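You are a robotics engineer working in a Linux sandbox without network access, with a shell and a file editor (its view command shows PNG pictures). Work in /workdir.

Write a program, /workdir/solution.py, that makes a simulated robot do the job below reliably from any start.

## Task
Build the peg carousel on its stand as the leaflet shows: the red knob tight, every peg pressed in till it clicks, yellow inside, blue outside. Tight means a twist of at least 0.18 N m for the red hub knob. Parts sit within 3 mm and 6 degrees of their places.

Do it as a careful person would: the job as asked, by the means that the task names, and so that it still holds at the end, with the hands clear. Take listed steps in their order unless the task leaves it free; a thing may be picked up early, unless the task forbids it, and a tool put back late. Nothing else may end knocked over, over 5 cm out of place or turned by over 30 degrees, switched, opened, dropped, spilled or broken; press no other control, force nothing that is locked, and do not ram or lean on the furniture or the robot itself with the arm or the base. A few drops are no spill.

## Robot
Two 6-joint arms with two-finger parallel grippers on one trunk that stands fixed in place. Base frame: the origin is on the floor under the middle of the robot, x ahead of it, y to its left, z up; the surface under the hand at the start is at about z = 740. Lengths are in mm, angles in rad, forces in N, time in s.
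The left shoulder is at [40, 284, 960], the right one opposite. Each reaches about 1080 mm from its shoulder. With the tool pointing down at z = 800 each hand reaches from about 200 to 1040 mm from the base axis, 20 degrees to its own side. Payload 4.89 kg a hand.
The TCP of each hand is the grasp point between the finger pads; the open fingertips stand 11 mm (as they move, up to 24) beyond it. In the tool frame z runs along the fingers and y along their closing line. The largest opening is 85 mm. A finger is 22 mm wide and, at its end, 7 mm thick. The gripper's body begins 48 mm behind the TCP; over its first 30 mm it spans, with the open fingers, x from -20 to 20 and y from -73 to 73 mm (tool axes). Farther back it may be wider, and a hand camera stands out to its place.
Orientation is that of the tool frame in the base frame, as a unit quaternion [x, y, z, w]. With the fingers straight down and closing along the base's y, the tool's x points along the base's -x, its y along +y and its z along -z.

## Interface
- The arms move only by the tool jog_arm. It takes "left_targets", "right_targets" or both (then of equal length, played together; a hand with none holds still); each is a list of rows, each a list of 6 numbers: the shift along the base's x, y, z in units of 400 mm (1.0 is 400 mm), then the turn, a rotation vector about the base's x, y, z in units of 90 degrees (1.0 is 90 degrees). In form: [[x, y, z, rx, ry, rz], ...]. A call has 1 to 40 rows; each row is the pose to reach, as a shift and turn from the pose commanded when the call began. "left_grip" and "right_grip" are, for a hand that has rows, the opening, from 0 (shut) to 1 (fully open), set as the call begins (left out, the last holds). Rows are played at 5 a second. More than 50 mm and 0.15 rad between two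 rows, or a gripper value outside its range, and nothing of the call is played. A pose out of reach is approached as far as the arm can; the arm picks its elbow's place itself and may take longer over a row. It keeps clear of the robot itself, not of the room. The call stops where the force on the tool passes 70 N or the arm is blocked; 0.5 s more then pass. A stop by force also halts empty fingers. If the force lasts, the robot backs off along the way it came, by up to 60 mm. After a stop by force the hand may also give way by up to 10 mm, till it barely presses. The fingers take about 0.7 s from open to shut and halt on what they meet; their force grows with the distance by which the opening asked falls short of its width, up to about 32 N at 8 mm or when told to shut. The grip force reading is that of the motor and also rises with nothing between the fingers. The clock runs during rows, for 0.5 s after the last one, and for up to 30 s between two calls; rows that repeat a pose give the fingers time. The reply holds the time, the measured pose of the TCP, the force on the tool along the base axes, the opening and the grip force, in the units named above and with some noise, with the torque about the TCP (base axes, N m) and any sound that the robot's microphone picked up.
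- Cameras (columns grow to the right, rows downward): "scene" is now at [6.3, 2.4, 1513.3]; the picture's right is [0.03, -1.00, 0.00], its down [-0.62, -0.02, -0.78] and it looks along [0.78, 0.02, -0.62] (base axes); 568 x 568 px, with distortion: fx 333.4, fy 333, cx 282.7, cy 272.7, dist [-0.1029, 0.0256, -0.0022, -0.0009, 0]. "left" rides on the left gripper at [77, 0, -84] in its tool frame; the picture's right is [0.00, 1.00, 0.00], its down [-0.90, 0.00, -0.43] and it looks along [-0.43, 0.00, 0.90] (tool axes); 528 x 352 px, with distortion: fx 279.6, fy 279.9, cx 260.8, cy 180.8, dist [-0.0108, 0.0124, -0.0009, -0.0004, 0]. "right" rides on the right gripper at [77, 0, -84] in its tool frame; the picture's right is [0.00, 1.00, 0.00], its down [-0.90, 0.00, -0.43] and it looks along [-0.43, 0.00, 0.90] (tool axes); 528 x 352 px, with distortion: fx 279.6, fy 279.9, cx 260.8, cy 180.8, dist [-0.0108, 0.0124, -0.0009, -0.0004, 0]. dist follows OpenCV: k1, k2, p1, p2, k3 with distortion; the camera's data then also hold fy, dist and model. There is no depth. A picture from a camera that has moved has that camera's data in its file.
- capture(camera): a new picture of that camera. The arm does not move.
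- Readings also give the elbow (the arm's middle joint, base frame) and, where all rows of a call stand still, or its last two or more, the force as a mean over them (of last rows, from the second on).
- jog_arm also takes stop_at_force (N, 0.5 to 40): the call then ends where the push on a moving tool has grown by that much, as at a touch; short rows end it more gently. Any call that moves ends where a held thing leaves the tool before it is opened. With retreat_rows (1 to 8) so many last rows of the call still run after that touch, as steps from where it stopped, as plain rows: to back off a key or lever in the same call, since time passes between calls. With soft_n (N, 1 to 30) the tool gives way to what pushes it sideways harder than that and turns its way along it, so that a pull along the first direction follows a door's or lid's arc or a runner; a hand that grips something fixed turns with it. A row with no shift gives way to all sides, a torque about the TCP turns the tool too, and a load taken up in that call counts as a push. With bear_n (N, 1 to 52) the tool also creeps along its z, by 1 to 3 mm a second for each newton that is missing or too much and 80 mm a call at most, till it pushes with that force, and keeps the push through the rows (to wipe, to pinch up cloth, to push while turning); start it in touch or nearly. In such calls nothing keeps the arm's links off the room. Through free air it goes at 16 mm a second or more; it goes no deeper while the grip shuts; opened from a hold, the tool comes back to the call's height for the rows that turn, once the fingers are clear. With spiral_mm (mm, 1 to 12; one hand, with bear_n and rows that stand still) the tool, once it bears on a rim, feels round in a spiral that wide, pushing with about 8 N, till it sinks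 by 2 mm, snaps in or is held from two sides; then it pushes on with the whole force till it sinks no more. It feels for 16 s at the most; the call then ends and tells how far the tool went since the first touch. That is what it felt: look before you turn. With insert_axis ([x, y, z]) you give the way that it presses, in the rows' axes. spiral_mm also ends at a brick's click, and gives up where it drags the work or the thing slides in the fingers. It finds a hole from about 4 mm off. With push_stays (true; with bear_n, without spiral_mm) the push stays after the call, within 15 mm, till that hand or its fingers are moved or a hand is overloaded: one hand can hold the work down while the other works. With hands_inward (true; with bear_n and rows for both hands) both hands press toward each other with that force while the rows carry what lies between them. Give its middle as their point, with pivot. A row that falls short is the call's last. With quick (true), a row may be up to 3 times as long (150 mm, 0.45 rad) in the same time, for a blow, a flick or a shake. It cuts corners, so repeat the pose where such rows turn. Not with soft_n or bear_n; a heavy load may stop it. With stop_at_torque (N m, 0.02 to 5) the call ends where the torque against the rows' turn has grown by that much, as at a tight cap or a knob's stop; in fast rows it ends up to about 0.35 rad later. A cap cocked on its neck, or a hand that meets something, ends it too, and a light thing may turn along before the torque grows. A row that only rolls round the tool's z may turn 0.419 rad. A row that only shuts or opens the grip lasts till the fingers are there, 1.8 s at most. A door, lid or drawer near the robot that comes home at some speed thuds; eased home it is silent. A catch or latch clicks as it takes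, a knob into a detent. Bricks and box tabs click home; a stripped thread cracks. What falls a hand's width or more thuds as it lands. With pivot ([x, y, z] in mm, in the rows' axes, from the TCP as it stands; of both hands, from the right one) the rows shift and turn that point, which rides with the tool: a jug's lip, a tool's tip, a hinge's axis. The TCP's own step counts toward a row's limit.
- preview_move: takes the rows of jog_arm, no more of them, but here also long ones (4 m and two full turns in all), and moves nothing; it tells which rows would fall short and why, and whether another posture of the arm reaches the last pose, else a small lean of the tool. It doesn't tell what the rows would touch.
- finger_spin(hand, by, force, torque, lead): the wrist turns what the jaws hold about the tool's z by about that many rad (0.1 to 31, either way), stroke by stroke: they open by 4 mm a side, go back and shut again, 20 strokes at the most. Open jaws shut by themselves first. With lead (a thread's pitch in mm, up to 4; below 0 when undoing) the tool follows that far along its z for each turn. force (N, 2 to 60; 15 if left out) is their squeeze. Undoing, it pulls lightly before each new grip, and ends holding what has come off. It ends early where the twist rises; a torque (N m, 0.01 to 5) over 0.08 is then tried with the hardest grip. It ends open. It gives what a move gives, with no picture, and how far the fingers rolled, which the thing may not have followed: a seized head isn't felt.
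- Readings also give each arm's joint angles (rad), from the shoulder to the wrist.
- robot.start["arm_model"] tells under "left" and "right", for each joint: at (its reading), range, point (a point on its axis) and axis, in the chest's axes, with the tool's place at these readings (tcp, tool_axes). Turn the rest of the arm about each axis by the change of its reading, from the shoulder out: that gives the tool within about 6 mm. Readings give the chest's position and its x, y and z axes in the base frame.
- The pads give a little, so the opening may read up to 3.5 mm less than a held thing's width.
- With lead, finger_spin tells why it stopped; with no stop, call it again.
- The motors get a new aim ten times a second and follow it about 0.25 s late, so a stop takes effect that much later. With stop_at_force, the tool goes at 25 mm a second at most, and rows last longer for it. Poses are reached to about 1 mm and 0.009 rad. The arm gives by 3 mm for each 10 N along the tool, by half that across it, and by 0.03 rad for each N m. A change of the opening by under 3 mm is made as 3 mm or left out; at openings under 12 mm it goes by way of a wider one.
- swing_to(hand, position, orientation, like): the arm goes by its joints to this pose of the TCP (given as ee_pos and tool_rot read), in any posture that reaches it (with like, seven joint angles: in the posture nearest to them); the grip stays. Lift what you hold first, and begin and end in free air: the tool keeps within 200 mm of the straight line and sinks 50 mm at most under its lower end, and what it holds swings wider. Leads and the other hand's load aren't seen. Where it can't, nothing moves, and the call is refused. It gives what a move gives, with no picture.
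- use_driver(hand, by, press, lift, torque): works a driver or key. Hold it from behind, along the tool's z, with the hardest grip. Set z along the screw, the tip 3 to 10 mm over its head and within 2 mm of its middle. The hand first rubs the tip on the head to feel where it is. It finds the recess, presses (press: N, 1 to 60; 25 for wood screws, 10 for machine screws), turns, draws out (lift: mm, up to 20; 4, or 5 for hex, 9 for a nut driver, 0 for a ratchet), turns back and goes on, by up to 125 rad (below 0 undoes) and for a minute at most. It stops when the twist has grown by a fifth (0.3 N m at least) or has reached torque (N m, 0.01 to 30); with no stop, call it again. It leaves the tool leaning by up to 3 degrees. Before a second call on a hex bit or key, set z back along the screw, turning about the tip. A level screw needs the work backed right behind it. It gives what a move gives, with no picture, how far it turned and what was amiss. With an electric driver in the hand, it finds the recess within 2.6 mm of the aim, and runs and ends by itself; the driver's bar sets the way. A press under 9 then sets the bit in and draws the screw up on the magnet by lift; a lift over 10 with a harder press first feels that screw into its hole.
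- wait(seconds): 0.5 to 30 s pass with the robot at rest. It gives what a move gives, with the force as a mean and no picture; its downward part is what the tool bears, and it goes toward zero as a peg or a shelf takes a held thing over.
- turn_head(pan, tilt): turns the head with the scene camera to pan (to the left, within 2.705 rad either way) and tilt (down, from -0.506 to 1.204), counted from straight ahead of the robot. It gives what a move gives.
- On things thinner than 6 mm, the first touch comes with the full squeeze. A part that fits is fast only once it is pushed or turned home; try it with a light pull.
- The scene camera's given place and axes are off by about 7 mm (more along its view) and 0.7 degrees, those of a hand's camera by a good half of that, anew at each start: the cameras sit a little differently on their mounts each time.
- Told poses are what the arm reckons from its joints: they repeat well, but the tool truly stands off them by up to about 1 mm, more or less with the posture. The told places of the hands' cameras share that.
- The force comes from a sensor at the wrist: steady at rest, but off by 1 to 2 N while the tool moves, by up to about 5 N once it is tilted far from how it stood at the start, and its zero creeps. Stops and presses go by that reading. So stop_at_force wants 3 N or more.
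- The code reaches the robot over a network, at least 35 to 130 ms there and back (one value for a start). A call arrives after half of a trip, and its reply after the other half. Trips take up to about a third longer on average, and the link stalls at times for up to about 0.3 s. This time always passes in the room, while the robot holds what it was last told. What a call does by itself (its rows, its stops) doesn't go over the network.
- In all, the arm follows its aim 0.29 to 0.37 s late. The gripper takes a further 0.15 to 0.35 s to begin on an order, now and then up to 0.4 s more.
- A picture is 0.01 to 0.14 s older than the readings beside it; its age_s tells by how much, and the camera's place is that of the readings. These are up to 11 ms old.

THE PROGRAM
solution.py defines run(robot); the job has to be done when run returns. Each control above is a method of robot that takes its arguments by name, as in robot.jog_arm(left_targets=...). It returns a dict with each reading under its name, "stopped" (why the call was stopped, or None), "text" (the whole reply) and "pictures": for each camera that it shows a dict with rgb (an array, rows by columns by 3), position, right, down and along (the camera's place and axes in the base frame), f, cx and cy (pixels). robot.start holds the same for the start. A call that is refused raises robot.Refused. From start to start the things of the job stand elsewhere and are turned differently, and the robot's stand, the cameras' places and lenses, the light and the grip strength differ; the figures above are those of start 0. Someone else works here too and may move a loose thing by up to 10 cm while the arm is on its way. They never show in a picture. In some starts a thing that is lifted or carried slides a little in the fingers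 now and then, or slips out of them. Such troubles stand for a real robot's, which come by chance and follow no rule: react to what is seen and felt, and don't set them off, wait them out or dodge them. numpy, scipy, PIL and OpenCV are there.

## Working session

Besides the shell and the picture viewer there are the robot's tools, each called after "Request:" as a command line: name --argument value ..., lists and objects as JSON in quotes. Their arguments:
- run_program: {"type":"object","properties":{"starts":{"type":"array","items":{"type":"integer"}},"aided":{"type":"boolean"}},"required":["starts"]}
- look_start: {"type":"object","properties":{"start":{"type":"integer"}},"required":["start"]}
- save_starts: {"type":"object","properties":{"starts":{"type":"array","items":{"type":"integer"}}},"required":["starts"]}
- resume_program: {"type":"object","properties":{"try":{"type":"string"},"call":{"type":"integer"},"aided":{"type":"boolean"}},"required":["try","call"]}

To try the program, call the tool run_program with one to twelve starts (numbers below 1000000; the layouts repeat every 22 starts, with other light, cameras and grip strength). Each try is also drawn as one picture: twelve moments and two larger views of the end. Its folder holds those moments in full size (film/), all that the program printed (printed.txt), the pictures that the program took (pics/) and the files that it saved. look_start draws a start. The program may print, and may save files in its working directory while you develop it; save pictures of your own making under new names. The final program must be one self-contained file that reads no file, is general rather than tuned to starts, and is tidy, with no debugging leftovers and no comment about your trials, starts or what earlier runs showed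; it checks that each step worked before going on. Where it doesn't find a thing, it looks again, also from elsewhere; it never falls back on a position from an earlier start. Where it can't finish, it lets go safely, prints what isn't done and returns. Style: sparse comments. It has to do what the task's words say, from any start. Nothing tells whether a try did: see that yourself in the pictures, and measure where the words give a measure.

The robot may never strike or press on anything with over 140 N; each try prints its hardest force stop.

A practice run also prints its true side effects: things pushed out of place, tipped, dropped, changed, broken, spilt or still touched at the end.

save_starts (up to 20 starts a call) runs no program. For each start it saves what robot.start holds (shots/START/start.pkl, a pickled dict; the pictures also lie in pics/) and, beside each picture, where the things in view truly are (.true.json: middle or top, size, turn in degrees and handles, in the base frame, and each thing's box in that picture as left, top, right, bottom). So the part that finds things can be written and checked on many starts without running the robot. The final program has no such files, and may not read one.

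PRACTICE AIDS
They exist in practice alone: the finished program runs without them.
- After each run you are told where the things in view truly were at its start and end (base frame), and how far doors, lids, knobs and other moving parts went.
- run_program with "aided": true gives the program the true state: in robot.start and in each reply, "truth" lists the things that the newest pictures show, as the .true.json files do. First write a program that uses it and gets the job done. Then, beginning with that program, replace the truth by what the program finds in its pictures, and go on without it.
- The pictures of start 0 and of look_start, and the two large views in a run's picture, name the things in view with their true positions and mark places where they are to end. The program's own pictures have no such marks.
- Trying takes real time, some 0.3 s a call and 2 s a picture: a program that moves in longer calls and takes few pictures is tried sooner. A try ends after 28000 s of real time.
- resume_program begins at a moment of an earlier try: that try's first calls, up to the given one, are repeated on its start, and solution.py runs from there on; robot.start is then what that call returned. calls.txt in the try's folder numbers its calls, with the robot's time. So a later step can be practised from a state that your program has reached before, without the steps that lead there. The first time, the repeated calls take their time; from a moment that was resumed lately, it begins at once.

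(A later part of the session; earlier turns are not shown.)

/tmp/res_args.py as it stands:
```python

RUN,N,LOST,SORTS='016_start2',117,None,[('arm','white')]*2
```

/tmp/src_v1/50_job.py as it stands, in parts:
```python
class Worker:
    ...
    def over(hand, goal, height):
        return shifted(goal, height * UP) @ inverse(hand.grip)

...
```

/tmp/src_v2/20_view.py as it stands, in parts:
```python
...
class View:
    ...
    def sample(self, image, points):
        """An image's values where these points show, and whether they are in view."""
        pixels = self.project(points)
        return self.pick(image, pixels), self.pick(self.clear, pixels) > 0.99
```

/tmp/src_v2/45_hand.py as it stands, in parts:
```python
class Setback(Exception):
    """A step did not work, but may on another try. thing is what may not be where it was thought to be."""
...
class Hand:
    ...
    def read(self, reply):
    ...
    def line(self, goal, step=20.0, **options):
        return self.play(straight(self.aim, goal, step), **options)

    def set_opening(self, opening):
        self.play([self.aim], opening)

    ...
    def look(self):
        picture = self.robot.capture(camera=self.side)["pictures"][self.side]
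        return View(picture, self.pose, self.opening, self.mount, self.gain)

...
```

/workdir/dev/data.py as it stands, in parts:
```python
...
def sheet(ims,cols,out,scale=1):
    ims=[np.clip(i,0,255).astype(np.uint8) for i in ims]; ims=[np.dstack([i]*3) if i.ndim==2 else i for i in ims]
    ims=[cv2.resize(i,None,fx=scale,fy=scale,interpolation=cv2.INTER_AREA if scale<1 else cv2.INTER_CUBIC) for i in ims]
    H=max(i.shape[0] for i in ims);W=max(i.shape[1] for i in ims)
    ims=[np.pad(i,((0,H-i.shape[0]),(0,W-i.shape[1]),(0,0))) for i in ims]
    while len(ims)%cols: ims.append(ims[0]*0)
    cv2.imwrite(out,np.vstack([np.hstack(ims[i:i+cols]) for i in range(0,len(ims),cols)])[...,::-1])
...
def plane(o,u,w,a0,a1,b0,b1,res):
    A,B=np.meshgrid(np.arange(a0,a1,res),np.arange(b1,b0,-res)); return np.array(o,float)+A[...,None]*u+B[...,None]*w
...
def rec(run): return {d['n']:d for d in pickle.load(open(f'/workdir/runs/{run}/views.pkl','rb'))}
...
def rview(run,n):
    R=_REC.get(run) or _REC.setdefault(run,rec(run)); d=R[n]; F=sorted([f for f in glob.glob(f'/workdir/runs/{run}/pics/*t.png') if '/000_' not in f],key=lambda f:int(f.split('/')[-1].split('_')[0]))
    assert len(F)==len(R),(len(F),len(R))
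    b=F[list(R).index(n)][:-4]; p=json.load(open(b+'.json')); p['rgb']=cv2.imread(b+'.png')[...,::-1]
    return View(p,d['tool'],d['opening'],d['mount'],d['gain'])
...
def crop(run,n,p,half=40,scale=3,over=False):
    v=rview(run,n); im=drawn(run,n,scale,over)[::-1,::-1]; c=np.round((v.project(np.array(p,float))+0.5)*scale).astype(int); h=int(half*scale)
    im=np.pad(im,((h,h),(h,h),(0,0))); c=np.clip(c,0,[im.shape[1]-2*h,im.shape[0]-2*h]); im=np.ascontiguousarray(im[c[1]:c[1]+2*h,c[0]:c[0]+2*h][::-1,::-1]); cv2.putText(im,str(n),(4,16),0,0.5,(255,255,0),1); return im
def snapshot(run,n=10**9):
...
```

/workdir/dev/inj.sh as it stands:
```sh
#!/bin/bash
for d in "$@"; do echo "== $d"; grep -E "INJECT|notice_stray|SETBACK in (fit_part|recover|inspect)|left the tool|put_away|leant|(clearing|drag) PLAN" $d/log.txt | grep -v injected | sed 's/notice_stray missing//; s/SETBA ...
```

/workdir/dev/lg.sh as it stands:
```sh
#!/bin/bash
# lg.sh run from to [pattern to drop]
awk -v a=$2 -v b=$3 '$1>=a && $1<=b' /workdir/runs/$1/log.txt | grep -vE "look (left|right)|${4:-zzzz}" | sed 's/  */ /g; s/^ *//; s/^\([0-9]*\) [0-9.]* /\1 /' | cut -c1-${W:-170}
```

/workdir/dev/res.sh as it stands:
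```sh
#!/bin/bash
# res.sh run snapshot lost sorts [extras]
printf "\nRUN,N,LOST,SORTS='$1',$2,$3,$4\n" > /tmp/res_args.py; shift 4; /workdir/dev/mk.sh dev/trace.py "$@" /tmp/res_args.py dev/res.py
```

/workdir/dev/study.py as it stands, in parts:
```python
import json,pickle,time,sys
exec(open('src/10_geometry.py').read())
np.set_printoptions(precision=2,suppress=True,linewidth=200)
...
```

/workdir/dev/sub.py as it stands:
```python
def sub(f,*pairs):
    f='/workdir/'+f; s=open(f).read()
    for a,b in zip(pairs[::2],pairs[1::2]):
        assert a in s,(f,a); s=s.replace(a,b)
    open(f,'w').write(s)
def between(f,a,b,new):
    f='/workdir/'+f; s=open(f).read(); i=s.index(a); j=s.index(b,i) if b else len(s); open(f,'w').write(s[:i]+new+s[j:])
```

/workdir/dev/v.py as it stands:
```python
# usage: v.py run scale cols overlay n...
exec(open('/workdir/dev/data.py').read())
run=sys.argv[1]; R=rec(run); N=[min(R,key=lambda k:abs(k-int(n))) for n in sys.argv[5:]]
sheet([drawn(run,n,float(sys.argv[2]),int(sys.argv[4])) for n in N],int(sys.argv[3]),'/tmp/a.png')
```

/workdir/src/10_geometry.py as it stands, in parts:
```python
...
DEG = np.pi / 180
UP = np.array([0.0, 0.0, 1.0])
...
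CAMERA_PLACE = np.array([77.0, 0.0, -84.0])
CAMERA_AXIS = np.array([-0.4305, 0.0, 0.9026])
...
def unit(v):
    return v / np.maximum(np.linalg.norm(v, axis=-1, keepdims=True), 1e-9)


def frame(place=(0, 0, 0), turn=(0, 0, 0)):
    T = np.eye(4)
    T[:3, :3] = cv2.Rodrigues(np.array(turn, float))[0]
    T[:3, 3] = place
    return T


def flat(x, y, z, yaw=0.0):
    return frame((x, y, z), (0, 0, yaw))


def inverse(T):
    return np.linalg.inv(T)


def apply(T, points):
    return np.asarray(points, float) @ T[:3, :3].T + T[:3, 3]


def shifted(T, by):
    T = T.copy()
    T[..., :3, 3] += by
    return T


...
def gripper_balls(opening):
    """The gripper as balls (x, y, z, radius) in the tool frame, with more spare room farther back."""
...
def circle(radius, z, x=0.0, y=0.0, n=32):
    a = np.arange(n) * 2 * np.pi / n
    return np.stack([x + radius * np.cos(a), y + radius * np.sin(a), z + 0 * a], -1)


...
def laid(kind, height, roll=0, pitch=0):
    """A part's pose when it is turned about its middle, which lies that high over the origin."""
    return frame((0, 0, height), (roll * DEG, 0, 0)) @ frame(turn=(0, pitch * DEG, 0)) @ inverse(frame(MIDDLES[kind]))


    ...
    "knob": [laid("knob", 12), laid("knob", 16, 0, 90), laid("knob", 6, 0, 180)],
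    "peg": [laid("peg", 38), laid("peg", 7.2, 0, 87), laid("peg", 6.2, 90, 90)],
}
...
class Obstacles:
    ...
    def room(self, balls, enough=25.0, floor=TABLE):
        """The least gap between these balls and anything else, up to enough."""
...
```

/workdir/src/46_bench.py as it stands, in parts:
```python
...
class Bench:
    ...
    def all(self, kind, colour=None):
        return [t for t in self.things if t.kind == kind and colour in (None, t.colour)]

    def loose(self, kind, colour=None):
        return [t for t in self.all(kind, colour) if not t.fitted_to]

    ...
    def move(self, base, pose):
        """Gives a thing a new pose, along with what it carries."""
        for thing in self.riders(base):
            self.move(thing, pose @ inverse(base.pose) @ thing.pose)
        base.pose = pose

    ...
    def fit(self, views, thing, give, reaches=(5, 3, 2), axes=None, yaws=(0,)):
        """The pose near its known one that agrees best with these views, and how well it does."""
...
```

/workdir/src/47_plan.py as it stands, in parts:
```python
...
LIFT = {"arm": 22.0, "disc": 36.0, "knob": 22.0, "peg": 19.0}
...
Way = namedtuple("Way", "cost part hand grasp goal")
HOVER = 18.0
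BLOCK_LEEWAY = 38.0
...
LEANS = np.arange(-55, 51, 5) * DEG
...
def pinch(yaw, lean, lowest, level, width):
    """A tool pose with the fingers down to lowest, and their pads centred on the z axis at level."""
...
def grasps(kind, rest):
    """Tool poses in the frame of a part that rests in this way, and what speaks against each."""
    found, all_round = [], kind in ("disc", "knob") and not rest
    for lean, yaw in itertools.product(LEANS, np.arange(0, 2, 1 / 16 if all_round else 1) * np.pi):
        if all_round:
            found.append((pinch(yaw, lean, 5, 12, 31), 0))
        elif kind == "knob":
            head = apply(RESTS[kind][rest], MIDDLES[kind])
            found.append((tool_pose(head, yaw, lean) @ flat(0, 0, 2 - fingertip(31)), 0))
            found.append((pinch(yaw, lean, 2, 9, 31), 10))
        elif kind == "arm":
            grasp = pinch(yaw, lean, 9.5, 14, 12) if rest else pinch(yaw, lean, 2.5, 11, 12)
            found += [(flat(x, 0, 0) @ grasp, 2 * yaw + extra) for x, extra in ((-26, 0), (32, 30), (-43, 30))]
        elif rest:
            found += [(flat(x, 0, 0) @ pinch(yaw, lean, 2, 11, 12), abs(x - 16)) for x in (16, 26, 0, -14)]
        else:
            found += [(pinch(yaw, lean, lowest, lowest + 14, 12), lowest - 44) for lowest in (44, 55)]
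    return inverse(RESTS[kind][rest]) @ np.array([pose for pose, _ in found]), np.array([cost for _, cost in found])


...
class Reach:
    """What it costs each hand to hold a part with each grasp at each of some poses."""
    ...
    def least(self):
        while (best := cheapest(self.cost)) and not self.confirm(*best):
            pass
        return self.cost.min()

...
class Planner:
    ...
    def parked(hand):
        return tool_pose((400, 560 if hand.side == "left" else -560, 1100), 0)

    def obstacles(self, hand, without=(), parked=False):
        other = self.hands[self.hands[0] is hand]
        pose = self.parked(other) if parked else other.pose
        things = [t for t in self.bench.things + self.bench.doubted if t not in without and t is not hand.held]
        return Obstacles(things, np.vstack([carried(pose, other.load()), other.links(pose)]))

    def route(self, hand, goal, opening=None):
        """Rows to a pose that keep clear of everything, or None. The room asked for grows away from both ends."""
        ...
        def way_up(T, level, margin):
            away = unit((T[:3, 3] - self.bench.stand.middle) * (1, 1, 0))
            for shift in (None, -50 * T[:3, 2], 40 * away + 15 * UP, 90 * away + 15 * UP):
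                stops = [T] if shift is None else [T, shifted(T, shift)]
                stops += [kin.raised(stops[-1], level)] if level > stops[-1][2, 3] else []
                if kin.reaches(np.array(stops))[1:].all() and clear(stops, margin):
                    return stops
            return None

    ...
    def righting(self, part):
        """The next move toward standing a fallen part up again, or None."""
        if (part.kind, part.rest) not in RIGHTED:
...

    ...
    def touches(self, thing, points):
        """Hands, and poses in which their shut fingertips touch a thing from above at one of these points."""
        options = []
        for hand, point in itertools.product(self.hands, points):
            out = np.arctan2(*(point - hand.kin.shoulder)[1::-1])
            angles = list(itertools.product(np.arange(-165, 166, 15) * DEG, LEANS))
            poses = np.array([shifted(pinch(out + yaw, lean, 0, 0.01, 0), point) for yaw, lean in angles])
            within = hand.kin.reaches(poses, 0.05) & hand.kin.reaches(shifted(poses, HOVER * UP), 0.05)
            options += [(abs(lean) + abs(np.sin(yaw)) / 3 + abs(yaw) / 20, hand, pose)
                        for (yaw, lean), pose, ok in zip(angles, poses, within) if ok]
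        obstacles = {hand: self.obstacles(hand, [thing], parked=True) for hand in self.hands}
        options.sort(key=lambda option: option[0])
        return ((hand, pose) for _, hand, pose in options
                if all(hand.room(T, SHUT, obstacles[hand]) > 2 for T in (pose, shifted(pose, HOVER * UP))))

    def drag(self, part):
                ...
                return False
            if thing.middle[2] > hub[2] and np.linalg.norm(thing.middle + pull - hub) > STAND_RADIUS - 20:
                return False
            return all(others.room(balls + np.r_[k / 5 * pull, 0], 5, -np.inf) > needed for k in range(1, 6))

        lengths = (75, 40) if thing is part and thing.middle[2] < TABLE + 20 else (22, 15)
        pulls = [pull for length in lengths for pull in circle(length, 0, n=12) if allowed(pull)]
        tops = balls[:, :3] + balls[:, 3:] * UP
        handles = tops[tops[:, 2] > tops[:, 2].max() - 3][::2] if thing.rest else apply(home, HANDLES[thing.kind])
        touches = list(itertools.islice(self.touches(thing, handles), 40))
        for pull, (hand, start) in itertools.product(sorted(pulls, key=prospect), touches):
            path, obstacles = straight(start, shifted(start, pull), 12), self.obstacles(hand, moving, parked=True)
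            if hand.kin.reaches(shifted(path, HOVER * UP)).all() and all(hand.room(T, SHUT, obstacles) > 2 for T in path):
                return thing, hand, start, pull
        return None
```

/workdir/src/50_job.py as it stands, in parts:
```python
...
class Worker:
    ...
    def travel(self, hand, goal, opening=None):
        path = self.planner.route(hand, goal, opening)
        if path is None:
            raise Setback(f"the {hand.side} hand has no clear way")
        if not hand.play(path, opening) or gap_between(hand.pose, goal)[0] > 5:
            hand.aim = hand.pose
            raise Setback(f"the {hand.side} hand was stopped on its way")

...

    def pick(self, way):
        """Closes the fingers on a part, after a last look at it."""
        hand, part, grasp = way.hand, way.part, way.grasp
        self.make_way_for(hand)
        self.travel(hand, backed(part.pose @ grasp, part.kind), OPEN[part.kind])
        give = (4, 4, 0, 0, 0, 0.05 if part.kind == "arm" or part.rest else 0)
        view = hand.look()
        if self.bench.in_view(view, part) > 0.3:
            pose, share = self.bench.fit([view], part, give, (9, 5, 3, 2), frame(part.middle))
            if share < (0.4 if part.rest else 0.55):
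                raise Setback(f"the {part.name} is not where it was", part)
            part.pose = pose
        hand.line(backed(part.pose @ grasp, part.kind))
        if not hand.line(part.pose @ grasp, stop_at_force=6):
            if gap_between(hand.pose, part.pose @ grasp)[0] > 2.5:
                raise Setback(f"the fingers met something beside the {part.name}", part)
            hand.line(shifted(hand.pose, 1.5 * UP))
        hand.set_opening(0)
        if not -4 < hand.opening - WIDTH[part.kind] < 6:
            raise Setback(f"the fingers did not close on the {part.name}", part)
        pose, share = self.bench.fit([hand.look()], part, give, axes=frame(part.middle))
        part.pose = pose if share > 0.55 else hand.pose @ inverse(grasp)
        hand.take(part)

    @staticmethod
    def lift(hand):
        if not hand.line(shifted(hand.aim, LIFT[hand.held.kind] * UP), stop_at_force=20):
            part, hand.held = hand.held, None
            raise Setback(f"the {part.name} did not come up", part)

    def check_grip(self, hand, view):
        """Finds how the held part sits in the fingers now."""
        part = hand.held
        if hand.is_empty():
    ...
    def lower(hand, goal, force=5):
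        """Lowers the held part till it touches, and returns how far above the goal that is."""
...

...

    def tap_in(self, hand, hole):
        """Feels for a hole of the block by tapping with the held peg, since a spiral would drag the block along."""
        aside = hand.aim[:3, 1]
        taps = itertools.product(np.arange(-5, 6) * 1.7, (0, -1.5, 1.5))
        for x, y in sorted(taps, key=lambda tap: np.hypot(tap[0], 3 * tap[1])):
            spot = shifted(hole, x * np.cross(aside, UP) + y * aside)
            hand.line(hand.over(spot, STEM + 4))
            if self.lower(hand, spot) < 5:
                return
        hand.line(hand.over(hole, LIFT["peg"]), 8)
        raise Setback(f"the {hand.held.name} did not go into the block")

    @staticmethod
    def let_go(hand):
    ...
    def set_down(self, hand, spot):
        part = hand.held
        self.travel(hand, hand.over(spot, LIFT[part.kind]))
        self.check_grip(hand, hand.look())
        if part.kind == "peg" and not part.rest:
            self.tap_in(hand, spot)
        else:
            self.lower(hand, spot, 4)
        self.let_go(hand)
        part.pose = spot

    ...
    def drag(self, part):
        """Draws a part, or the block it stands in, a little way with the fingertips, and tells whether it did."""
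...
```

```bash
cd /workdir && W=130 dev/lg.sh 018_start13 506 519 "fit_pose" ; python3 - <<'E'
exec(open('/workdir/dev/data.py').read())
R=rec('018_start13')
for n in R:
    if 506<n<=521:
        for e in R[n]['truth']:
            if 'yellow' in e['name'] and (np.linalg.norm(np.array(e['centre'][:2])-(745,-200))<40 or n==521 and abs(e['centre'][1]-24)<10): print(n,e)
E
python3 dev/v.py 018_start13 1.2 2 1 508 513 517 521
```

```text
506 jog_ l 1 {'left_grip': 0.0} p [740.6, -196.7, 939.9] F [0.0, -0.1, 0.5] o 0.0 
506 INJECT yellow peg at [ 740.74 -198.44 907.71]
506 SETBACK in fit_part injected
506 recover 
506 search 
507 jog_ l 22 p [596.2, 491.3, 1141.9] F [0.0, -0.8, 0.4] o 0.0 
508 jog_ l 10 p [399.8, 560.2, 1100.5] F [0.5, -0.6, 0.9] o 0.0 
509 jog_ r 20 {'right_grip': 1.0} p [752.4, -194.6, 963.4] F [-0.9, 0.8, -0.1] o 85.1 
510 notice loose {'arm': 0, 'disc': 0, 'knob': 0, 'peg': 9}
510 fit_part ('peg', 'yellow') =====
510 pick left yellow peg rest 0 [ 745.95 -201.8 745.88] rpy[ -0. -1.3 -75.5] lean 6
511 jog_ r 20 p [399.9, -560.0, 1099.9] F [0.0, -0.6, -1.3] o 85.1 
512 jog_ l 22 {'left_grip': 0.28} p [815.5, 143.5, 1018.9] F [0.0, -0.7, 0.8] o 23.9 
513 jog_ l 11 {'left_grip': 0.28} p [743.7, -195.3, 856.8] F [-0.2, 0.2, 1.3] o 23.9 
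514 fit peg share 0.90 moved [ 3.93 -1.06 -0.09] rpy[-0. 0. -0.]
515 jog_ l 1 p [744.1, -198.8, 856.9] F [-0.2, -0.1, 0.8] o 23.9 
516 jog_ l 3 {'stop_at_force': 6} p [745.2, -203.3, 815.1] F [-0.3, -1.0, 0.7] o 23.9 
517 jog_ l 1 {'left_grip': 0.0} p [745.3, -203.3, 815.1] F [0.1, -0.8, 1.1] o 12.0 
518 fit peg share 0.00 moved [-0. -0. 0.] rpy[-0. 0. -0.]
519 jog_ l 1 {'stop_at_force': 20} p [745.3, -203.5, 834.6] F [-0.1, -0.7, 0.4] o 12.0 
510 {'name': 'yellow swivel peg', 'centre': [744.0, -201.0, 794.0], 'yaw': -77.0, 'tilt': 1, 'size': [17.0, 13.0, 76.0]}
514 {'name': 'yellow swivel peg', 'centre': [744.0, -201.0, 794.0], 'yaw': -77.0, 'tilt': 1, 'size': [17.0, 13.0, 76.0]}
518 {'name': 'yellow swivel peg', 'centre': [744.0, -201.0, 794.0], 'yaw': -76.0, 'tilt': 0, 'size': [17.0, 13.0, 76.0]}
521 {'name': 'yellow swivel peg', 'centre': [842.0, 28.0, 902.0], 'yaw': -78.0, 'tilt': 1, 'size': [17.0, 13.0, 76.0]}
```

View /tmp/a.png

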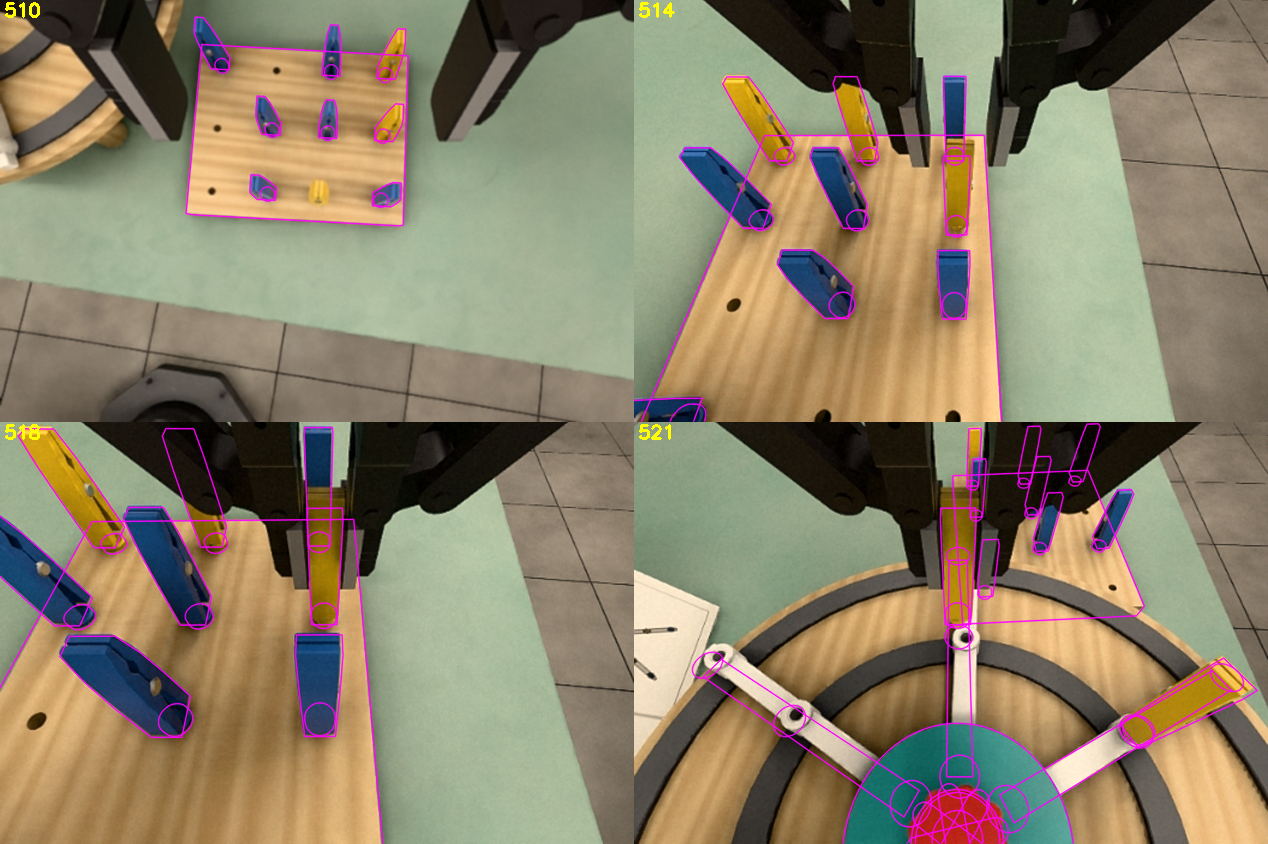

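```bash
cd /workdir && W=120 dev/lg.sh 018_start13 698 708 "fit_pose|notice loose|spot_stray" | grep -E "jog|drag" | cut -c1-110; W=120 dev/lg.sh 018_start10 406 1096 "jog_|fit |fit_pose|notice loose|spot_stray" | grep -E "notice_stray|INJECT|SETBACK in fit" | sed 's/notice_stray missing//; s/last yellow peg//' | awk 'NR%2==0 || /INJ|SETB/' | head -40; python3 - <<'E'
exec(open('/workdir/dev/data.py').read())
def near(run,n): return min(rec(run),key=lambda k:abs(k-n))
sheet([crop('018_start13',near('018_start13',n),(869,-6,833),70,3) for n in(694,696,698)],3,'/tmp/a.png')
E
```

```text
698 drag 
698 drag PLAN yellow peg [868. -6. 833.] True (0.8s)
699 jog_ r 22 p [425.5, -559.9, 1109.8] F [0.1, -0.1, -1.4] o 85.1 
700 jog_ r 3 p [400.0, -560.4, 1099.4] F [0.2, -0.3, -1.4] o 85.1 
701 jog_ l 22 {'left_grip': 0.0} p [869.5, 127.6, 999.7] F [0.1, -0.5, 0.5] o 0.0 
702 jog_ l 9 {'left_grip': 0.0} p [872.5, 2.7, 882.8] F [0.1, -0.2, 0.5] o 0.0 
703 jog_ l 2 {'stop_at_force': 3} p [872.3, 2.7, 864.7] F [-0.3, -1.2, 1.8] o 0.0 stopped in row 2 (left hand)
704 jog_ l 4 {'stop_at_force': 30} p [879.5, 15.9, 862.6] F [1.0, -1.0, 1.6] o 0.0 
705 jog_ l 3 p [879.4, 15.8, 880.8] F [0.3, -0.5, 1.1] o 0.0 
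706 jog_ l 22 {'left_grip': 1.0} p [766.7, -114.6, 903.6] F [0.4, 0.2, 0.7] o 84.7 
707 jog_ l 2 {'left_grip': 1.0} p [766.7, -114.7, 892.2] F [0.0, 0.2, 1.0] o 84.7 
406 INJECT yellow peg at [839.91 155.4 957.48]
406 SETBACK in fit_part injected
454  []  rest 2 [865.01 151.58 834.02] rpy[ 89.9 0.3 -176.2]
478  []  rest 2 [865.16 151.45 833.95] rpy[ 89. 0.3 -176. ]
502  []  rest 2 [865.15 151.39 834.6 ] rpy[ 89.5 0.3 -176.3]
526  []  rest 2 [865.37 152.18 832.43] rpy[ 87.6 0.2 -176.3]
554  []  rest 2 [866.31 152.37 829.86] rpy[ 84.4 0.2 -175.1]
580  []  rest 2 [ 839.48 -184.12 746.65] rpy[90.2 0.4 91.3]
592 SETBACK in fit_part no yellow peg can be found and reached
601  []  rest 2 [866.61 152.47 830.23] rpy[ 85.5 0.3 -175.3]
629 INJECT yellow peg at [ 718.07 -142.5 957.1 ]
629 SETBACK in fit_part injected
719  []  rest 2 [867.81 152.4 830.02] rpy[ 84.6 0.3 -174. ]
741  []  rest 2 [867.55 152.12 831.32] rpy[ 86.3 0.4 -174.3]
764  []  rest 2 [868.74 152.41 831.33] rpy[ 85.3 0.4 -172.2]
786  []  rest 2 [869.46 152.54 830.74] rpy[ 84.6 0.1 -171.4]
808  []  rest 2 [871. 152.75 830.95] rpy[ 85.1 0.2 -170.1]
830  []  rest 2 [871.5 152.75 830.18] rpy[ 83.8 0.2 -169.5]
842 SETBACK in fit_part no yellow peg can be found and reached
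862  []  rest 2 [873.9 152.56 829.91] rpy[ 84.1 0.2 -168. ]
885  []  rest 2 [873.96 152.79 830.7 ] rpy[ 83.7 0. -167.1]
908  []  rest 2 [876.39 153.01 830.1 ] rpy[ 83.9 0.1 -165.3]
932  []  rest 2 [877.37 152.73 830.72] rpy[ 84. 0.1 -164.8]
956  []  rest 2 [877.82 152.35 831.24] rpy[ 85.2 0.1 -165. ]
978  []  rest 2 [878.5 152.73 830.08] rpy[ 84.1 -1.1 -164.1]
990 SETBACK in fit_part no yellow peg can be found and reached
1010  []  rest 2 [883.76 154.63 831.14] rpy[ 84.1 0.1 -158.4]
1034  []  rest 2 [883.27 154.22 830.62] rpy[ 84.2 0.1 -159.8]
1057  []  rest 2 [887.31 155.34 830.91] rpy[ 83.9 -0. -155.1]
1096 INJECT yellow peg at [ 761.2 -67.79 1033.05]
1096 SETBACK in fit_part injected
```

View /tmp/a.png

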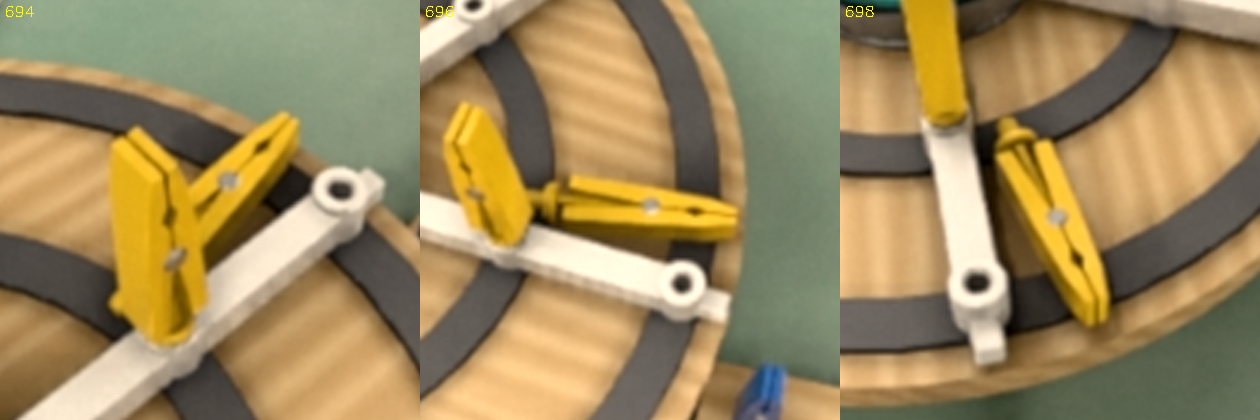

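```bash
cd /workdir && python3 - <<'E'
exec(open('dev/sub.py').read())
sub('src/10_geometry.py','laid("peg", 7.2, 0, 87)','laid("peg", 7.2, 0, 93)')
sub('src/47_plan.py','''            found += [(flat(x, 0, 0) @ pinch(yaw, lean, 2, 11, 12), abs(x - 16)) for x in (16, 26, 0, -14)]
''','''            places = itertools.product((16, 26, 0, -14), ((0, 0), (4, 1.5), (-4, 1.5)))
            found += [(flat(x, y, z) @ pinch(yaw, lean, 2, 11, 12), abs(x - 16) + 40 * z) for x, (y, z) in places]
''','''angles = list(itertools.product(np.arange(-165, 166, 15) * DEG, LEANS))''','''angles = list(itertools.product(np.arange(-165, 166, 15) * DEG, np.arange(-65, 51, 5) * DEG))''',
'HOVER = 18.0','HOVER = 8.0',"tops[:, 2].max() - 3][::2]","tops[:, 2].max() - 4]")
between('src/50_job.py','    def tap_in(','    @staticmethod\n    def let_go','''    def tap_in(self, hand, hole):
        """Feels for a hole of the block by tapping with the held peg, since a spiral would drag the block along."""
        aside = hand.aim[:3, 1]
        taps = sorted(itertools.product(range(-6, 7, 2), (0, -1.5, 1.5)), key=lambda tap: np.hypot(tap[0], 3 * tap[1]))
        for x, y in taps[:13]:
            spot = shifted(hole, x * np.cross(aside, UP) + y * aside)
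            hand.line(hand.over(spot, LIFT["peg"]))
            if self.lower(hand, spot) < 7:
                return
            hand.line(hand.over(spot, LIFT["peg"]))
        raise Setback(f"the {hand.held.name} did not go into the block")

''')
sub('src/50_job.py','''        self.check_grip(hand, hand.look())
        if part.kind == "peg" and not part.rest:
            self.tap_in(hand, spot)
''','''        view = hand.look()
        self.check_grip(hand, view)
        if part.kind == "peg" and not part.rest:
            spot = self.refit_block(view) @ spot
            self.tap_in(hand, spot)
''','''    def pick(self, way):''','''    def refit_block(self, view):
        """Finds the block's pose anew, and returns the change."""
        block = self.bench.all("block")[0]
        pose, share = self.bench.fit([view], block, (5, 5, 0, 0, 0, 0.05), (9, 5, 3, 2))
        change = pose @ inverse(block.pose) if share > 0.7 else np.eye(4)
        self.bench.move(block, change @ block.pose)
        return change

    def pick(self, way):''','''        pose, share = self.bench.fit([hand.look()], part, give, axes=frame(part.middle))
        part.pose = pose if share > 0.55 else hand.pose @ inverse(grasp)
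''','''        across = hand.pose[:3, 1]
        part.pose = shifted(part.pose, (hand.pose[:3, 3] - part.middle) @ across * across)
        pose, share = self.bench.fit([hand.look()], part, give, axes=frame(part.middle))
        part.pose = pose if share > 0.55 else part.pose
''')
E
cat > dev/t15.py <<'E'
exec(open('/workdir/dev/data.py').read())
for run,n in (('018_start13',570),('018_start13',690),('018_start10',440),('018_start10',605),('018_start10',700),('018_start10',860),('018_start15',900),('018_start17',900),('018_start13',1300)):
    B,P,n=snapshot(run,n)
    for part in B.loose('peg'):
        if part.rest:
            t=time.time(); w=P.righting(part); print(run,n,part.middle,Reach(P,part,[part.pose]).least(),bool(w),w or bool(P.drag(part)) if not w else '',round(time.time()-t,1))
E
python3 dev/t15.py; grep -n HOVER src/*.py | cut -c1-140
```

```text
018_start13 563 [868.51  -5.89 833.14] 127.64749318373867 True  0.4
018_start13 679 [868.51  -5.89 833.14] 127.64749318373867 True  0.4
018_start10 439 [ 876.5  -111.66  746.39] inf False True 6.6
018_start10 439 [862.24 189.18 834.51] inf False True 2.9
018_start10 601 [ 754.04 -419.2   746.2 ] 0.8365904632098625 True  0.1
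018_start10 601 [863.49 190.23 833.18] 95.79433730964244 True  0.3
018_start10 639 [863.49 190.23 833.18] 95.79433730964244 True  0.3
018_start10 639 [ 765.54 -177.4   762.63] 91.31178611827295 True  1.1
018_start10 850 [865.24 190.05 834.52] inf False True 2.5
018_start15 880 [ 842.54 -155.37  746.94] inf False False 6.5
018_start17 510 [ 790.87 -272.03  746.87] inf False True 8.5
018_start13 1289 [773.4   -2.63 745.38] inf False True 10.1
src/47_plan.py:11:HOVER = 8.0
src/47_plan.py:266:            within = hand.kin.reaches(poses, 0.05) & hand.kin.reaches(shifted(poses, HOVER * UP), 0.05)
src/47_plan.py:272:                if all(hand.room(T, SHUT, obstacles[hand]) > 2 for T in (pose, shifted(pose, HOVER * UP))))
src/47_plan.py:303:            if hand.kin.reaches(shifted(path, HOVER * UP)).all() and all(hand.room(T, SHUT, obstacles) > 2 for T in path)
src/50_job.py:273:            self.travel(hand, shifted(start, HOVER * UP), 0)
src/50_job.py:277:            hand.line(shifted(hand.pose, HOVER * UP), 8)
src/60_steps.py:134:            self.travel(hand, shifted(home, HOVER * UP), 0)
src/60_steps.py:137:            hand.line(shifted(home, HOVER * UP), 10)
```

```bash
cd /workdir && python3 - <<'E'
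exec(open('dev/sub.py').read())
sub('src/47_plan.py','''            places = itertools.product((16, 26, 0, -14), ((0, 0), (4, 1.5), (-4, 1.5)))
            found += [(flat(x, y, z) @ pinch(yaw, lean, 2, 11, 12), abs(x - 16) + 40 * z) for x, (y, z) in places]
''','''            places = ((16, 0, 0), (26, 0, 0), (0, 0, 0), (-14, 0, 0), (28, 5, 4), (28, -5, 4))
            found += [(flat(x, y, z) @ pinch(yaw, lean, 2, 11, 12), abs(x - 16) + 20 * z) for x, y, z in places]
''')
E
python3 dev/t15.py; python3 -c "
import cv2;im=cv2.imread('/workdir/start0/pics/000_scene.png');print(im.shape)"; ls runs/001_start0/pics | head -20
```

```text
018_start13 563 [868.51  -5.89 833.14] 135.4119921178795 True  0.6
018_start13 679 [868.51  -5.89 833.14] 135.4119921178795 True  0.6
018_start10 439 [ 876.5  -111.66  746.39] inf False True 4.3
018_start10 439 [862.24 189.18 834.51] 132.33655949472083 True  0.2
018_start10 601 [ 754.04 -419.2   746.2 ] 0.8365904632098625 True  0.0
018_start10 601 [863.49 190.23 833.18] 109.03859111933352 True  0.2
018_start10 639 [863.49 190.23 833.18] 109.03859111933352 True  0.2
018_start10 639 [ 765.54 -177.4   762.63] 122.99468819000849 True  0.7
018_start10 850 [865.24 190.05 834.52] inf False True 1.6
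018_start15 880 [ 842.54 -155.37  746.94] inf False False 4.7
018_start17 510 [ 790.87 -272.03  746.87] inf False True 6.4
018_start13 1289 [773.4   -2.63 745.38] inf False True 7.8
(568, 568, 3)ls: cannot access 'runs/001_start0/pics': No such file or directory
```

```bash
cd /workdir && ls runs | head -8; ls pics | head; ls runs/002*/ runs/002*/pics 2>/dev/null | head -60 | tr '\n' ' '
```

```text
002_start1
003_start0
004_start0
005_start0
006_start1
006_start12
006_start14
006_start16
runs/002_start1/: pics  runs/002_start1/pics: 000_scene.png 
```

```bash
cd /workdir && python3 - <<'E'
exec(open('/workdir/dev/data.py').read())
best=(0,)
for run in ('018_start10','018_start13','018_start6'):
    B,P,_=snapshot(run); L=B.all('leaflet')[0].pose
    u=L[:3,:3]@(0,-1,0); w=L[:3,:3]@unit(np.array((0.58,0,1))); c=L[:3,3]+150*w; nrm=np.cross(u,w)
    for n,d in rec(run).items():
        T=d['tool']; eye=apply(T,CAMERA_PLACE); ax=T[:3,:3]@CAMERA_AXIS; r=c-eye; dist=np.linalg.norm(r)
        if ax@r/dist>0.88:
            s=abs(nrm@r)/dist**2
            if s>best[0]: best=(s,run,n,L[:3,3],u,w)
print(best[:3]); v=rview(*best[1:3]); g=plane(*best[3:],-220,220,-5,300,0.4)
sheet([v.sample(v.rgb,g)[0]],1,'/tmp/a.png')
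E
```

```text
(np.float64(0.0035789590128611037), '018_start10', 2225)
```

View /tmp/a.png

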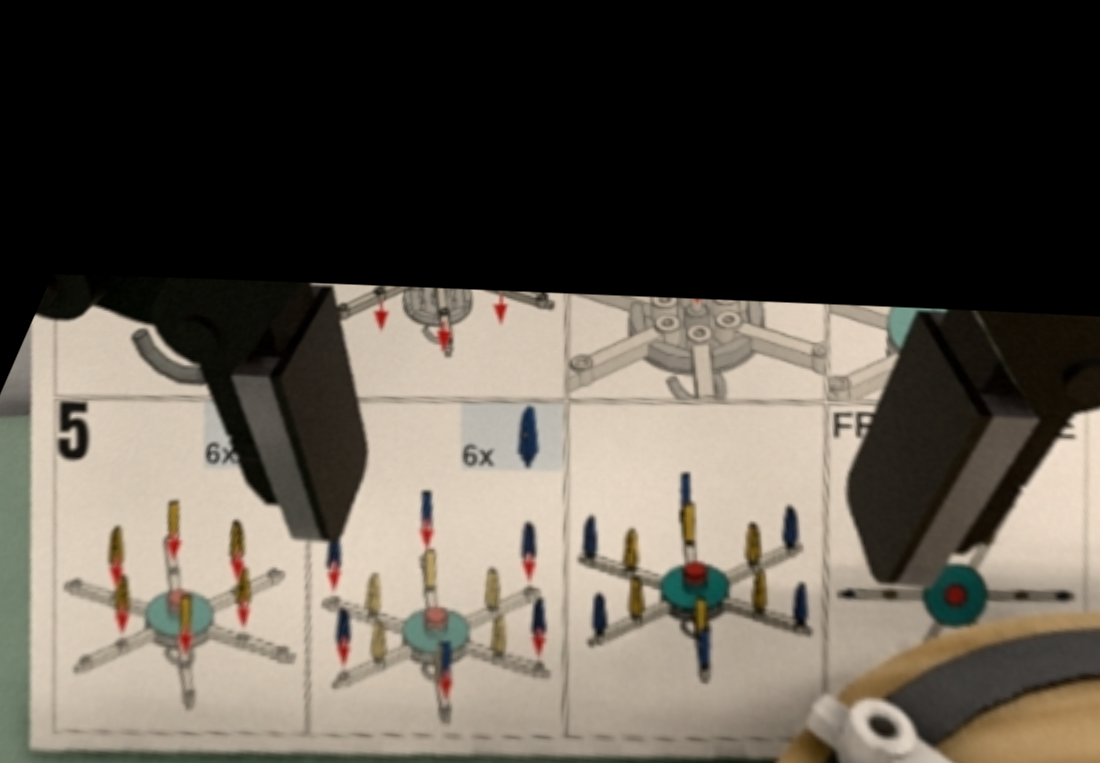

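```bash
cd /workdir && python3 - <<'E'
exec(open('dev/sub.py').read())
sub('src/47_plan.py','for shift in (None, -50 * T[:3, 2], 40 * away + 15 * UP, 90 * away + 15 * UP):','for shift in (None, -50 * T[:3, 2], 40 * away + 15 * UP, 90 * away + 15 * UP, -100 * T[:3, 2]):')
sub('src/60_steps.py','shifted(home, HOVER * UP)','shifted(home, 2 * HOVER * UP)')
E
dev/res.sh 018_start17 510 None "[('peg','yellow')]"; tail -2 runs/018_start17/calls.txt
```

```text
1931 solution.py
510 1059.6 s capture
511 1069.5 s jog_arm
```

Request:
resume_program --try "018_start17" --call 510 --aided true

```text
start 17: the program ran to its end; ended at 1060 s after 0 calls; force stops 0; side effects: none; picture: runs/019_start17/film.png
truly, at the start (base frame, mm): carousel arm middle [722.0, 167.0, 748.0], turned -111.0 degrees; carousel arm middle [820.0, 168.0, 748.0], turned -95.0 degrees; carousel arm middle [859.0, 124.0, 748.0], turned -102.0 degrees; carousel arm middle [924.0, 147.0, 748.0], turned -103.0 degrees; carousel arm middle [955.0, 124.0, 748.0], turned -102.0 degrees; carousel arm middle [1010.0, -13.0, 748.0], turned -86.0 degrees; locking disc middle [888.0, -406.0, 748.0], turned -71.0 degrees; red hub knob middle [863.0, -524.0, 749.0], turned -78.0 degrees; yellow swivel peg middle [622.0, -383.0, 784.0], turned -107.0 degrees; yellow swivel peg middle [632.0, -550.0, 784.0], turned -107.0 degrees; yellow swivel peg middle [721.0, -469.0, 784.0], turned -107.0 degrees; yellow swivel peg middle [591.0, -482.0, 784.0], turned -107.0 degrees; yellow swivel peg middle [679.0, -401.0, 784.0], turned -107.0 degrees; yellow swivel peg middle [690.0, -568.0, 784.0], turned -107.0 degrees; blue swivel peg middle [663.0, -451.0, 784.0], turned -107.0 degrees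; blue swivel peg middle [606.0, -433.0, 784.0], turned -107.0 degrees
truly, at the end (base frame, mm): carousel arm middle [907.0, -130.0, 837.0], turned 19.0 degrees; carousel arm middle [749.0, -99.0, 837.0], turned 140.0 degrees; carousel arm middle [730.0, -186.0, 837.0], turned -164.0 degrees; carousel arm middle [888.0, -222.0, 837.0], turned -42.0 degrees; carousel arm middle [837.0, -69.0, 837.0], turned 79.0 degrees; carousel arm middle [800.0, -251.0, 837.0], turned -101.0 degrees; locking disc middle [818.0, -161.0, 853.0], turned -50.0 degrees; red hub knob middle [819.0, -160.0, 870.0], turned -64.0 degrees; yellow swivel peg middle [838.0, -67.0, 873.0], turned -101.0 degrees; yellow swivel peg middle [728.0, -187.0, 873.0], turned 16.0 degrees; yellow swivel peg middle [790.0, -273.0, 746.0], turned 173.0 degrees; yellow swivel peg middle [890.0, -224.0, 873.0], turned -42.0 degrees; yellow swivel peg middle [747.0, -98.0, 873.0], turned 138.0 degrees; yellow swivel peg middle [800.0, -253.0, 873.0], turned -102.0 degrees; blue swivel peg middle [663.0, -451.0, 784.0], turned -107.0 degrees; blue swivel peg middle [606.0, -433.0, 784.0], turned -107.0 degrees
FAILED the right hand has no clear way
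```

```bash
cd /workdir && W=125 dev/lg.sh 019_start17 0 9999 "fit_pose|notice loose|spot_stray|grip': 1.0" | head -50
```

```text
0 __init__ None
510 fit_part ('peg', 'yellow') =====
510 stopover PLAN yellow peg [ 791. -272. 747.] False 
510 righting PLAN yellow peg [ 791. -272. 747.] False 
510 clearing PLAN yellow peg [ 791. -272. 747.] False (1.2s)
510 drag 
510 drag PLAN yellow peg [ 791. -272. 747.] True (5.4s)
510 SETBACK in drag the right hand has no clear way
510 SETBACK in fit_part the right hand has no clear way
510 recover 
510 search 
510 fit_part ('peg', 'yellow') =====
510 stopover PLAN yellow peg [ 791. -272. 747.] False 
510 righting PLAN yellow peg [ 791. -272. 747.] False 
510 clearing PLAN yellow peg [ 791. -272. 747.] False (1.2s)
510 drag 
510 drag PLAN yellow peg [ 791. -272. 747.] True (5.4s)
510 SETBACK in drag the right hand has no clear way
510 SETBACK in fit_part the right hand has no clear way
510 recover 
510 search 
510 fit_part ('peg', 'yellow') =====
510 stopover PLAN yellow peg [ 791. -272. 747.] False 
510 righting PLAN yellow peg [ 791. -272. 747.] False 
510 clearing PLAN yellow peg [ 791. -272. 747.] False (1.2s)
510 drag 
510 drag PLAN yellow peg [ 791. -272. 747.] True (5.4s)
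510 SETBACK in drag the right hand has no clear way
510 SETBACK in fit_part the right hand has no clear way
510 recover 
510 search 
510 fit_part ('peg', 'yellow') =====
510 stopover PLAN yellow peg [ 791. -272. 747.] False 
510 righting PLAN yellow peg [ 791. -272. 747.] False 
510 clearing PLAN yellow peg [ 791. -272. 747.] False (1.2s)
510 drag 
510 drag PLAN yellow peg [ 791. -272. 747.] True (5.4s)
510 SETBACK in drag the right hand has no clear way
510 SETBACK in fit_part the right hand has no clear way
510 recover 
510 search 
510 fit_part ('peg', 'yellow') =====
510 stopover PLAN yellow peg [ 791. -272. 747.] False 
510 righting PLAN yellow peg [ 791. -272. 747.] False 
510 clearing PLAN yellow peg [ 791. -272. 747.] False (1.2s)
510 drag 
510 drag PLAN yellow peg [ 791. -272. 747.] True (5.5s)
510 SETBACK in drag the right hand has no clear way
510 SETBACK in fit_part the right hand has no clear way
510 recover 
```

```bash
cd /workdir && python3 - <<'E'
exec(open('dev/sub.py').read())
sub('src/50_job.py','''        path = self.planner.route(hand, goal, opening)
''','''        if opening is not None and opening < hand.opening - 5:
            hand.set_opening(opening)
        path = self.planner.route(hand, goal, opening)
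''')
E
cat > dev/t15.py <<'E'
exec(open('/workdir/dev/data.py').read())
for run,n in (('018_start15',900),('018_start17',900),('018_start13',1300)):
    B,P,n=snapshot(run,n)
    for h in P.hands: h.opening=0
    for part in B.loose('peg'):
        if part.rest:
            t=time.time(); d=P.drag(part)
            if d:
                _,h,s,pull=d; r=P.route(h,shifted(s,HOVER*UP)); print(run,n,part.middle,s[:3,3],s[:3,2],pull,r is not None and len(r),round(time.time()-t,1))
                h.aim=h.pose=shifted(s,HOVER*UP+pull); print([P.route(h,P.parked(h),o) is not None for o in (None,85)], h.room(h.aim,gripper_balls(85),P.obstacles(h,[part])))
E
python3 dev/t15.py
```

```text
018_start17 510 [ 790.87 -272.03  746.87] [ 788.88 -320.83  773.24] [-0.13  0.86 -0.5 ] [ 34.64 -20.     0.  ] False 5.7
[True, True] 11.184259992076704
018_start13 1289 [773.4   -2.63 745.38] [745.63 -34.16 777.12] [ 0.39  0.66 -0.64] [-20.   -34.64   0.  ] 24 6.7
[True, True] 14.237946038722203
```

```bash
cd /workdir && python3 - <<'E'
exec(open('dev/sub.py').read())
sub('src/47_plan.py','90 * away + 15 * UP, -100 * T[:3, 2]):','90 * away + 15 * UP, *circle(70, 5, n=12)):')
E
python3 dev/t15.py; dev/res.sh 018_start17 510 None "[('peg','yellow')]"
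```

```text
018_start17 510 [ 790.87 -272.03  746.87] [ 788.88 -320.83  773.24] [-0.13  0.86 -0.5 ] [ 34.64 -20.     0.  ] 27 5.8
[True, True] 11.184259992076704
018_start13 1289 [773.4   -2.63 745.38] [745.63 -34.16 777.12] [ 0.39  0.66 -0.64] [-20.   -34.64   0.  ] 24 6.9
[True, True] 14.237946038722203
1933 solution.py
```

Request:
resume_program --try "018_start17" --call 510 --aided true

```text
start 17: the program ran to its end; ended at 1649 s after 234 calls; force stops 0; side effects: none; picture: runs/020_start17/film.png
truly, at the start (base frame, mm): carousel arm middle [722.0, 167.0, 748.0], turned -111.0 degrees; carousel arm middle [820.0, 168.0, 748.0], turned -95.0 degrees; carousel arm middle [859.0, 124.0, 748.0], turned -102.0 degrees; carousel arm middle [924.0, 147.0, 748.0], turned -103.0 degrees; carousel arm middle [955.0, 124.0, 748.0], turned -102.0 degrees; carousel arm middle [1010.0, -13.0, 748.0], turned -86.0 degrees; locking disc middle [888.0, -406.0, 748.0], turned -71.0 degrees; red hub knob middle [863.0, -524.0, 749.0], turned -78.0 degrees; yellow swivel peg middle [622.0, -383.0, 784.0], turned -107.0 degrees; yellow swivel peg middle [632.0, -550.0, 784.0], turned -107.0 degrees; yellow swivel peg middle [721.0, -469.0, 784.0], turned -107.0 degrees; yellow swivel peg middle [591.0, -482.0, 784.0], turned -107.0 degrees; yellow swivel peg middle [679.0, -401.0, 784.0], turned -107.0 degrees; yellow swivel peg middle [690.0, -568.0, 784.0], turned -107.0 degrees; blue swivel peg middle [663.0, -451.0, 784.0], turned -107.0 degrees; blue swivel peg middle [606.0, -433.0, 784.0], turned -107.0 degrees
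truly, at the end (base frame, mm): carousel arm middle [907.0, -130.0, 837.0], turned 19.0 degrees; carousel arm middle [749.0, -99.0, 837.0], turned 140.0 degrees; carousel arm middle [730.0, -186.0, 837.0], turned -164.0 degrees; carousel arm middle [888.0, -222.0, 837.0], turned -42.0 degrees; carousel arm middle [837.0, -69.0, 837.0], turned 79.0 degrees; carousel arm middle [800.0, -251.0, 837.0], turned -101.0 degrees; locking disc middle [818.0, -161.0, 853.0], turned -50.0 degrees; red hub knob middle [819.0, -160.0, 870.0], turned -64.0 degrees; yellow swivel peg middle [838.0, -67.0, 873.0], turned -101.0 degrees; yellow swivel peg middle [728.0, -187.0, 873.0], turned 16.0 degrees; yellow swivel peg middle [816.0, -268.0, 747.0], turned 57.0 degrees; yellow swivel peg middle [890.0, -224.0, 873.0], turned -42.0 degrees; yellow swivel peg middle [747.0, -98.0, 873.0], turned 138.0 degrees; yellow swivel peg middle [800.0, -253.0, 873.0], turned -102.0 degrees; blue swivel peg middle [663.0, -451.0, 784.0], turned -107.0 degrees; blue swivel peg middle [606.0, -433.0, 784.0], turned -107.0 degrees
FAILED no yellow peg can be found and reached
```

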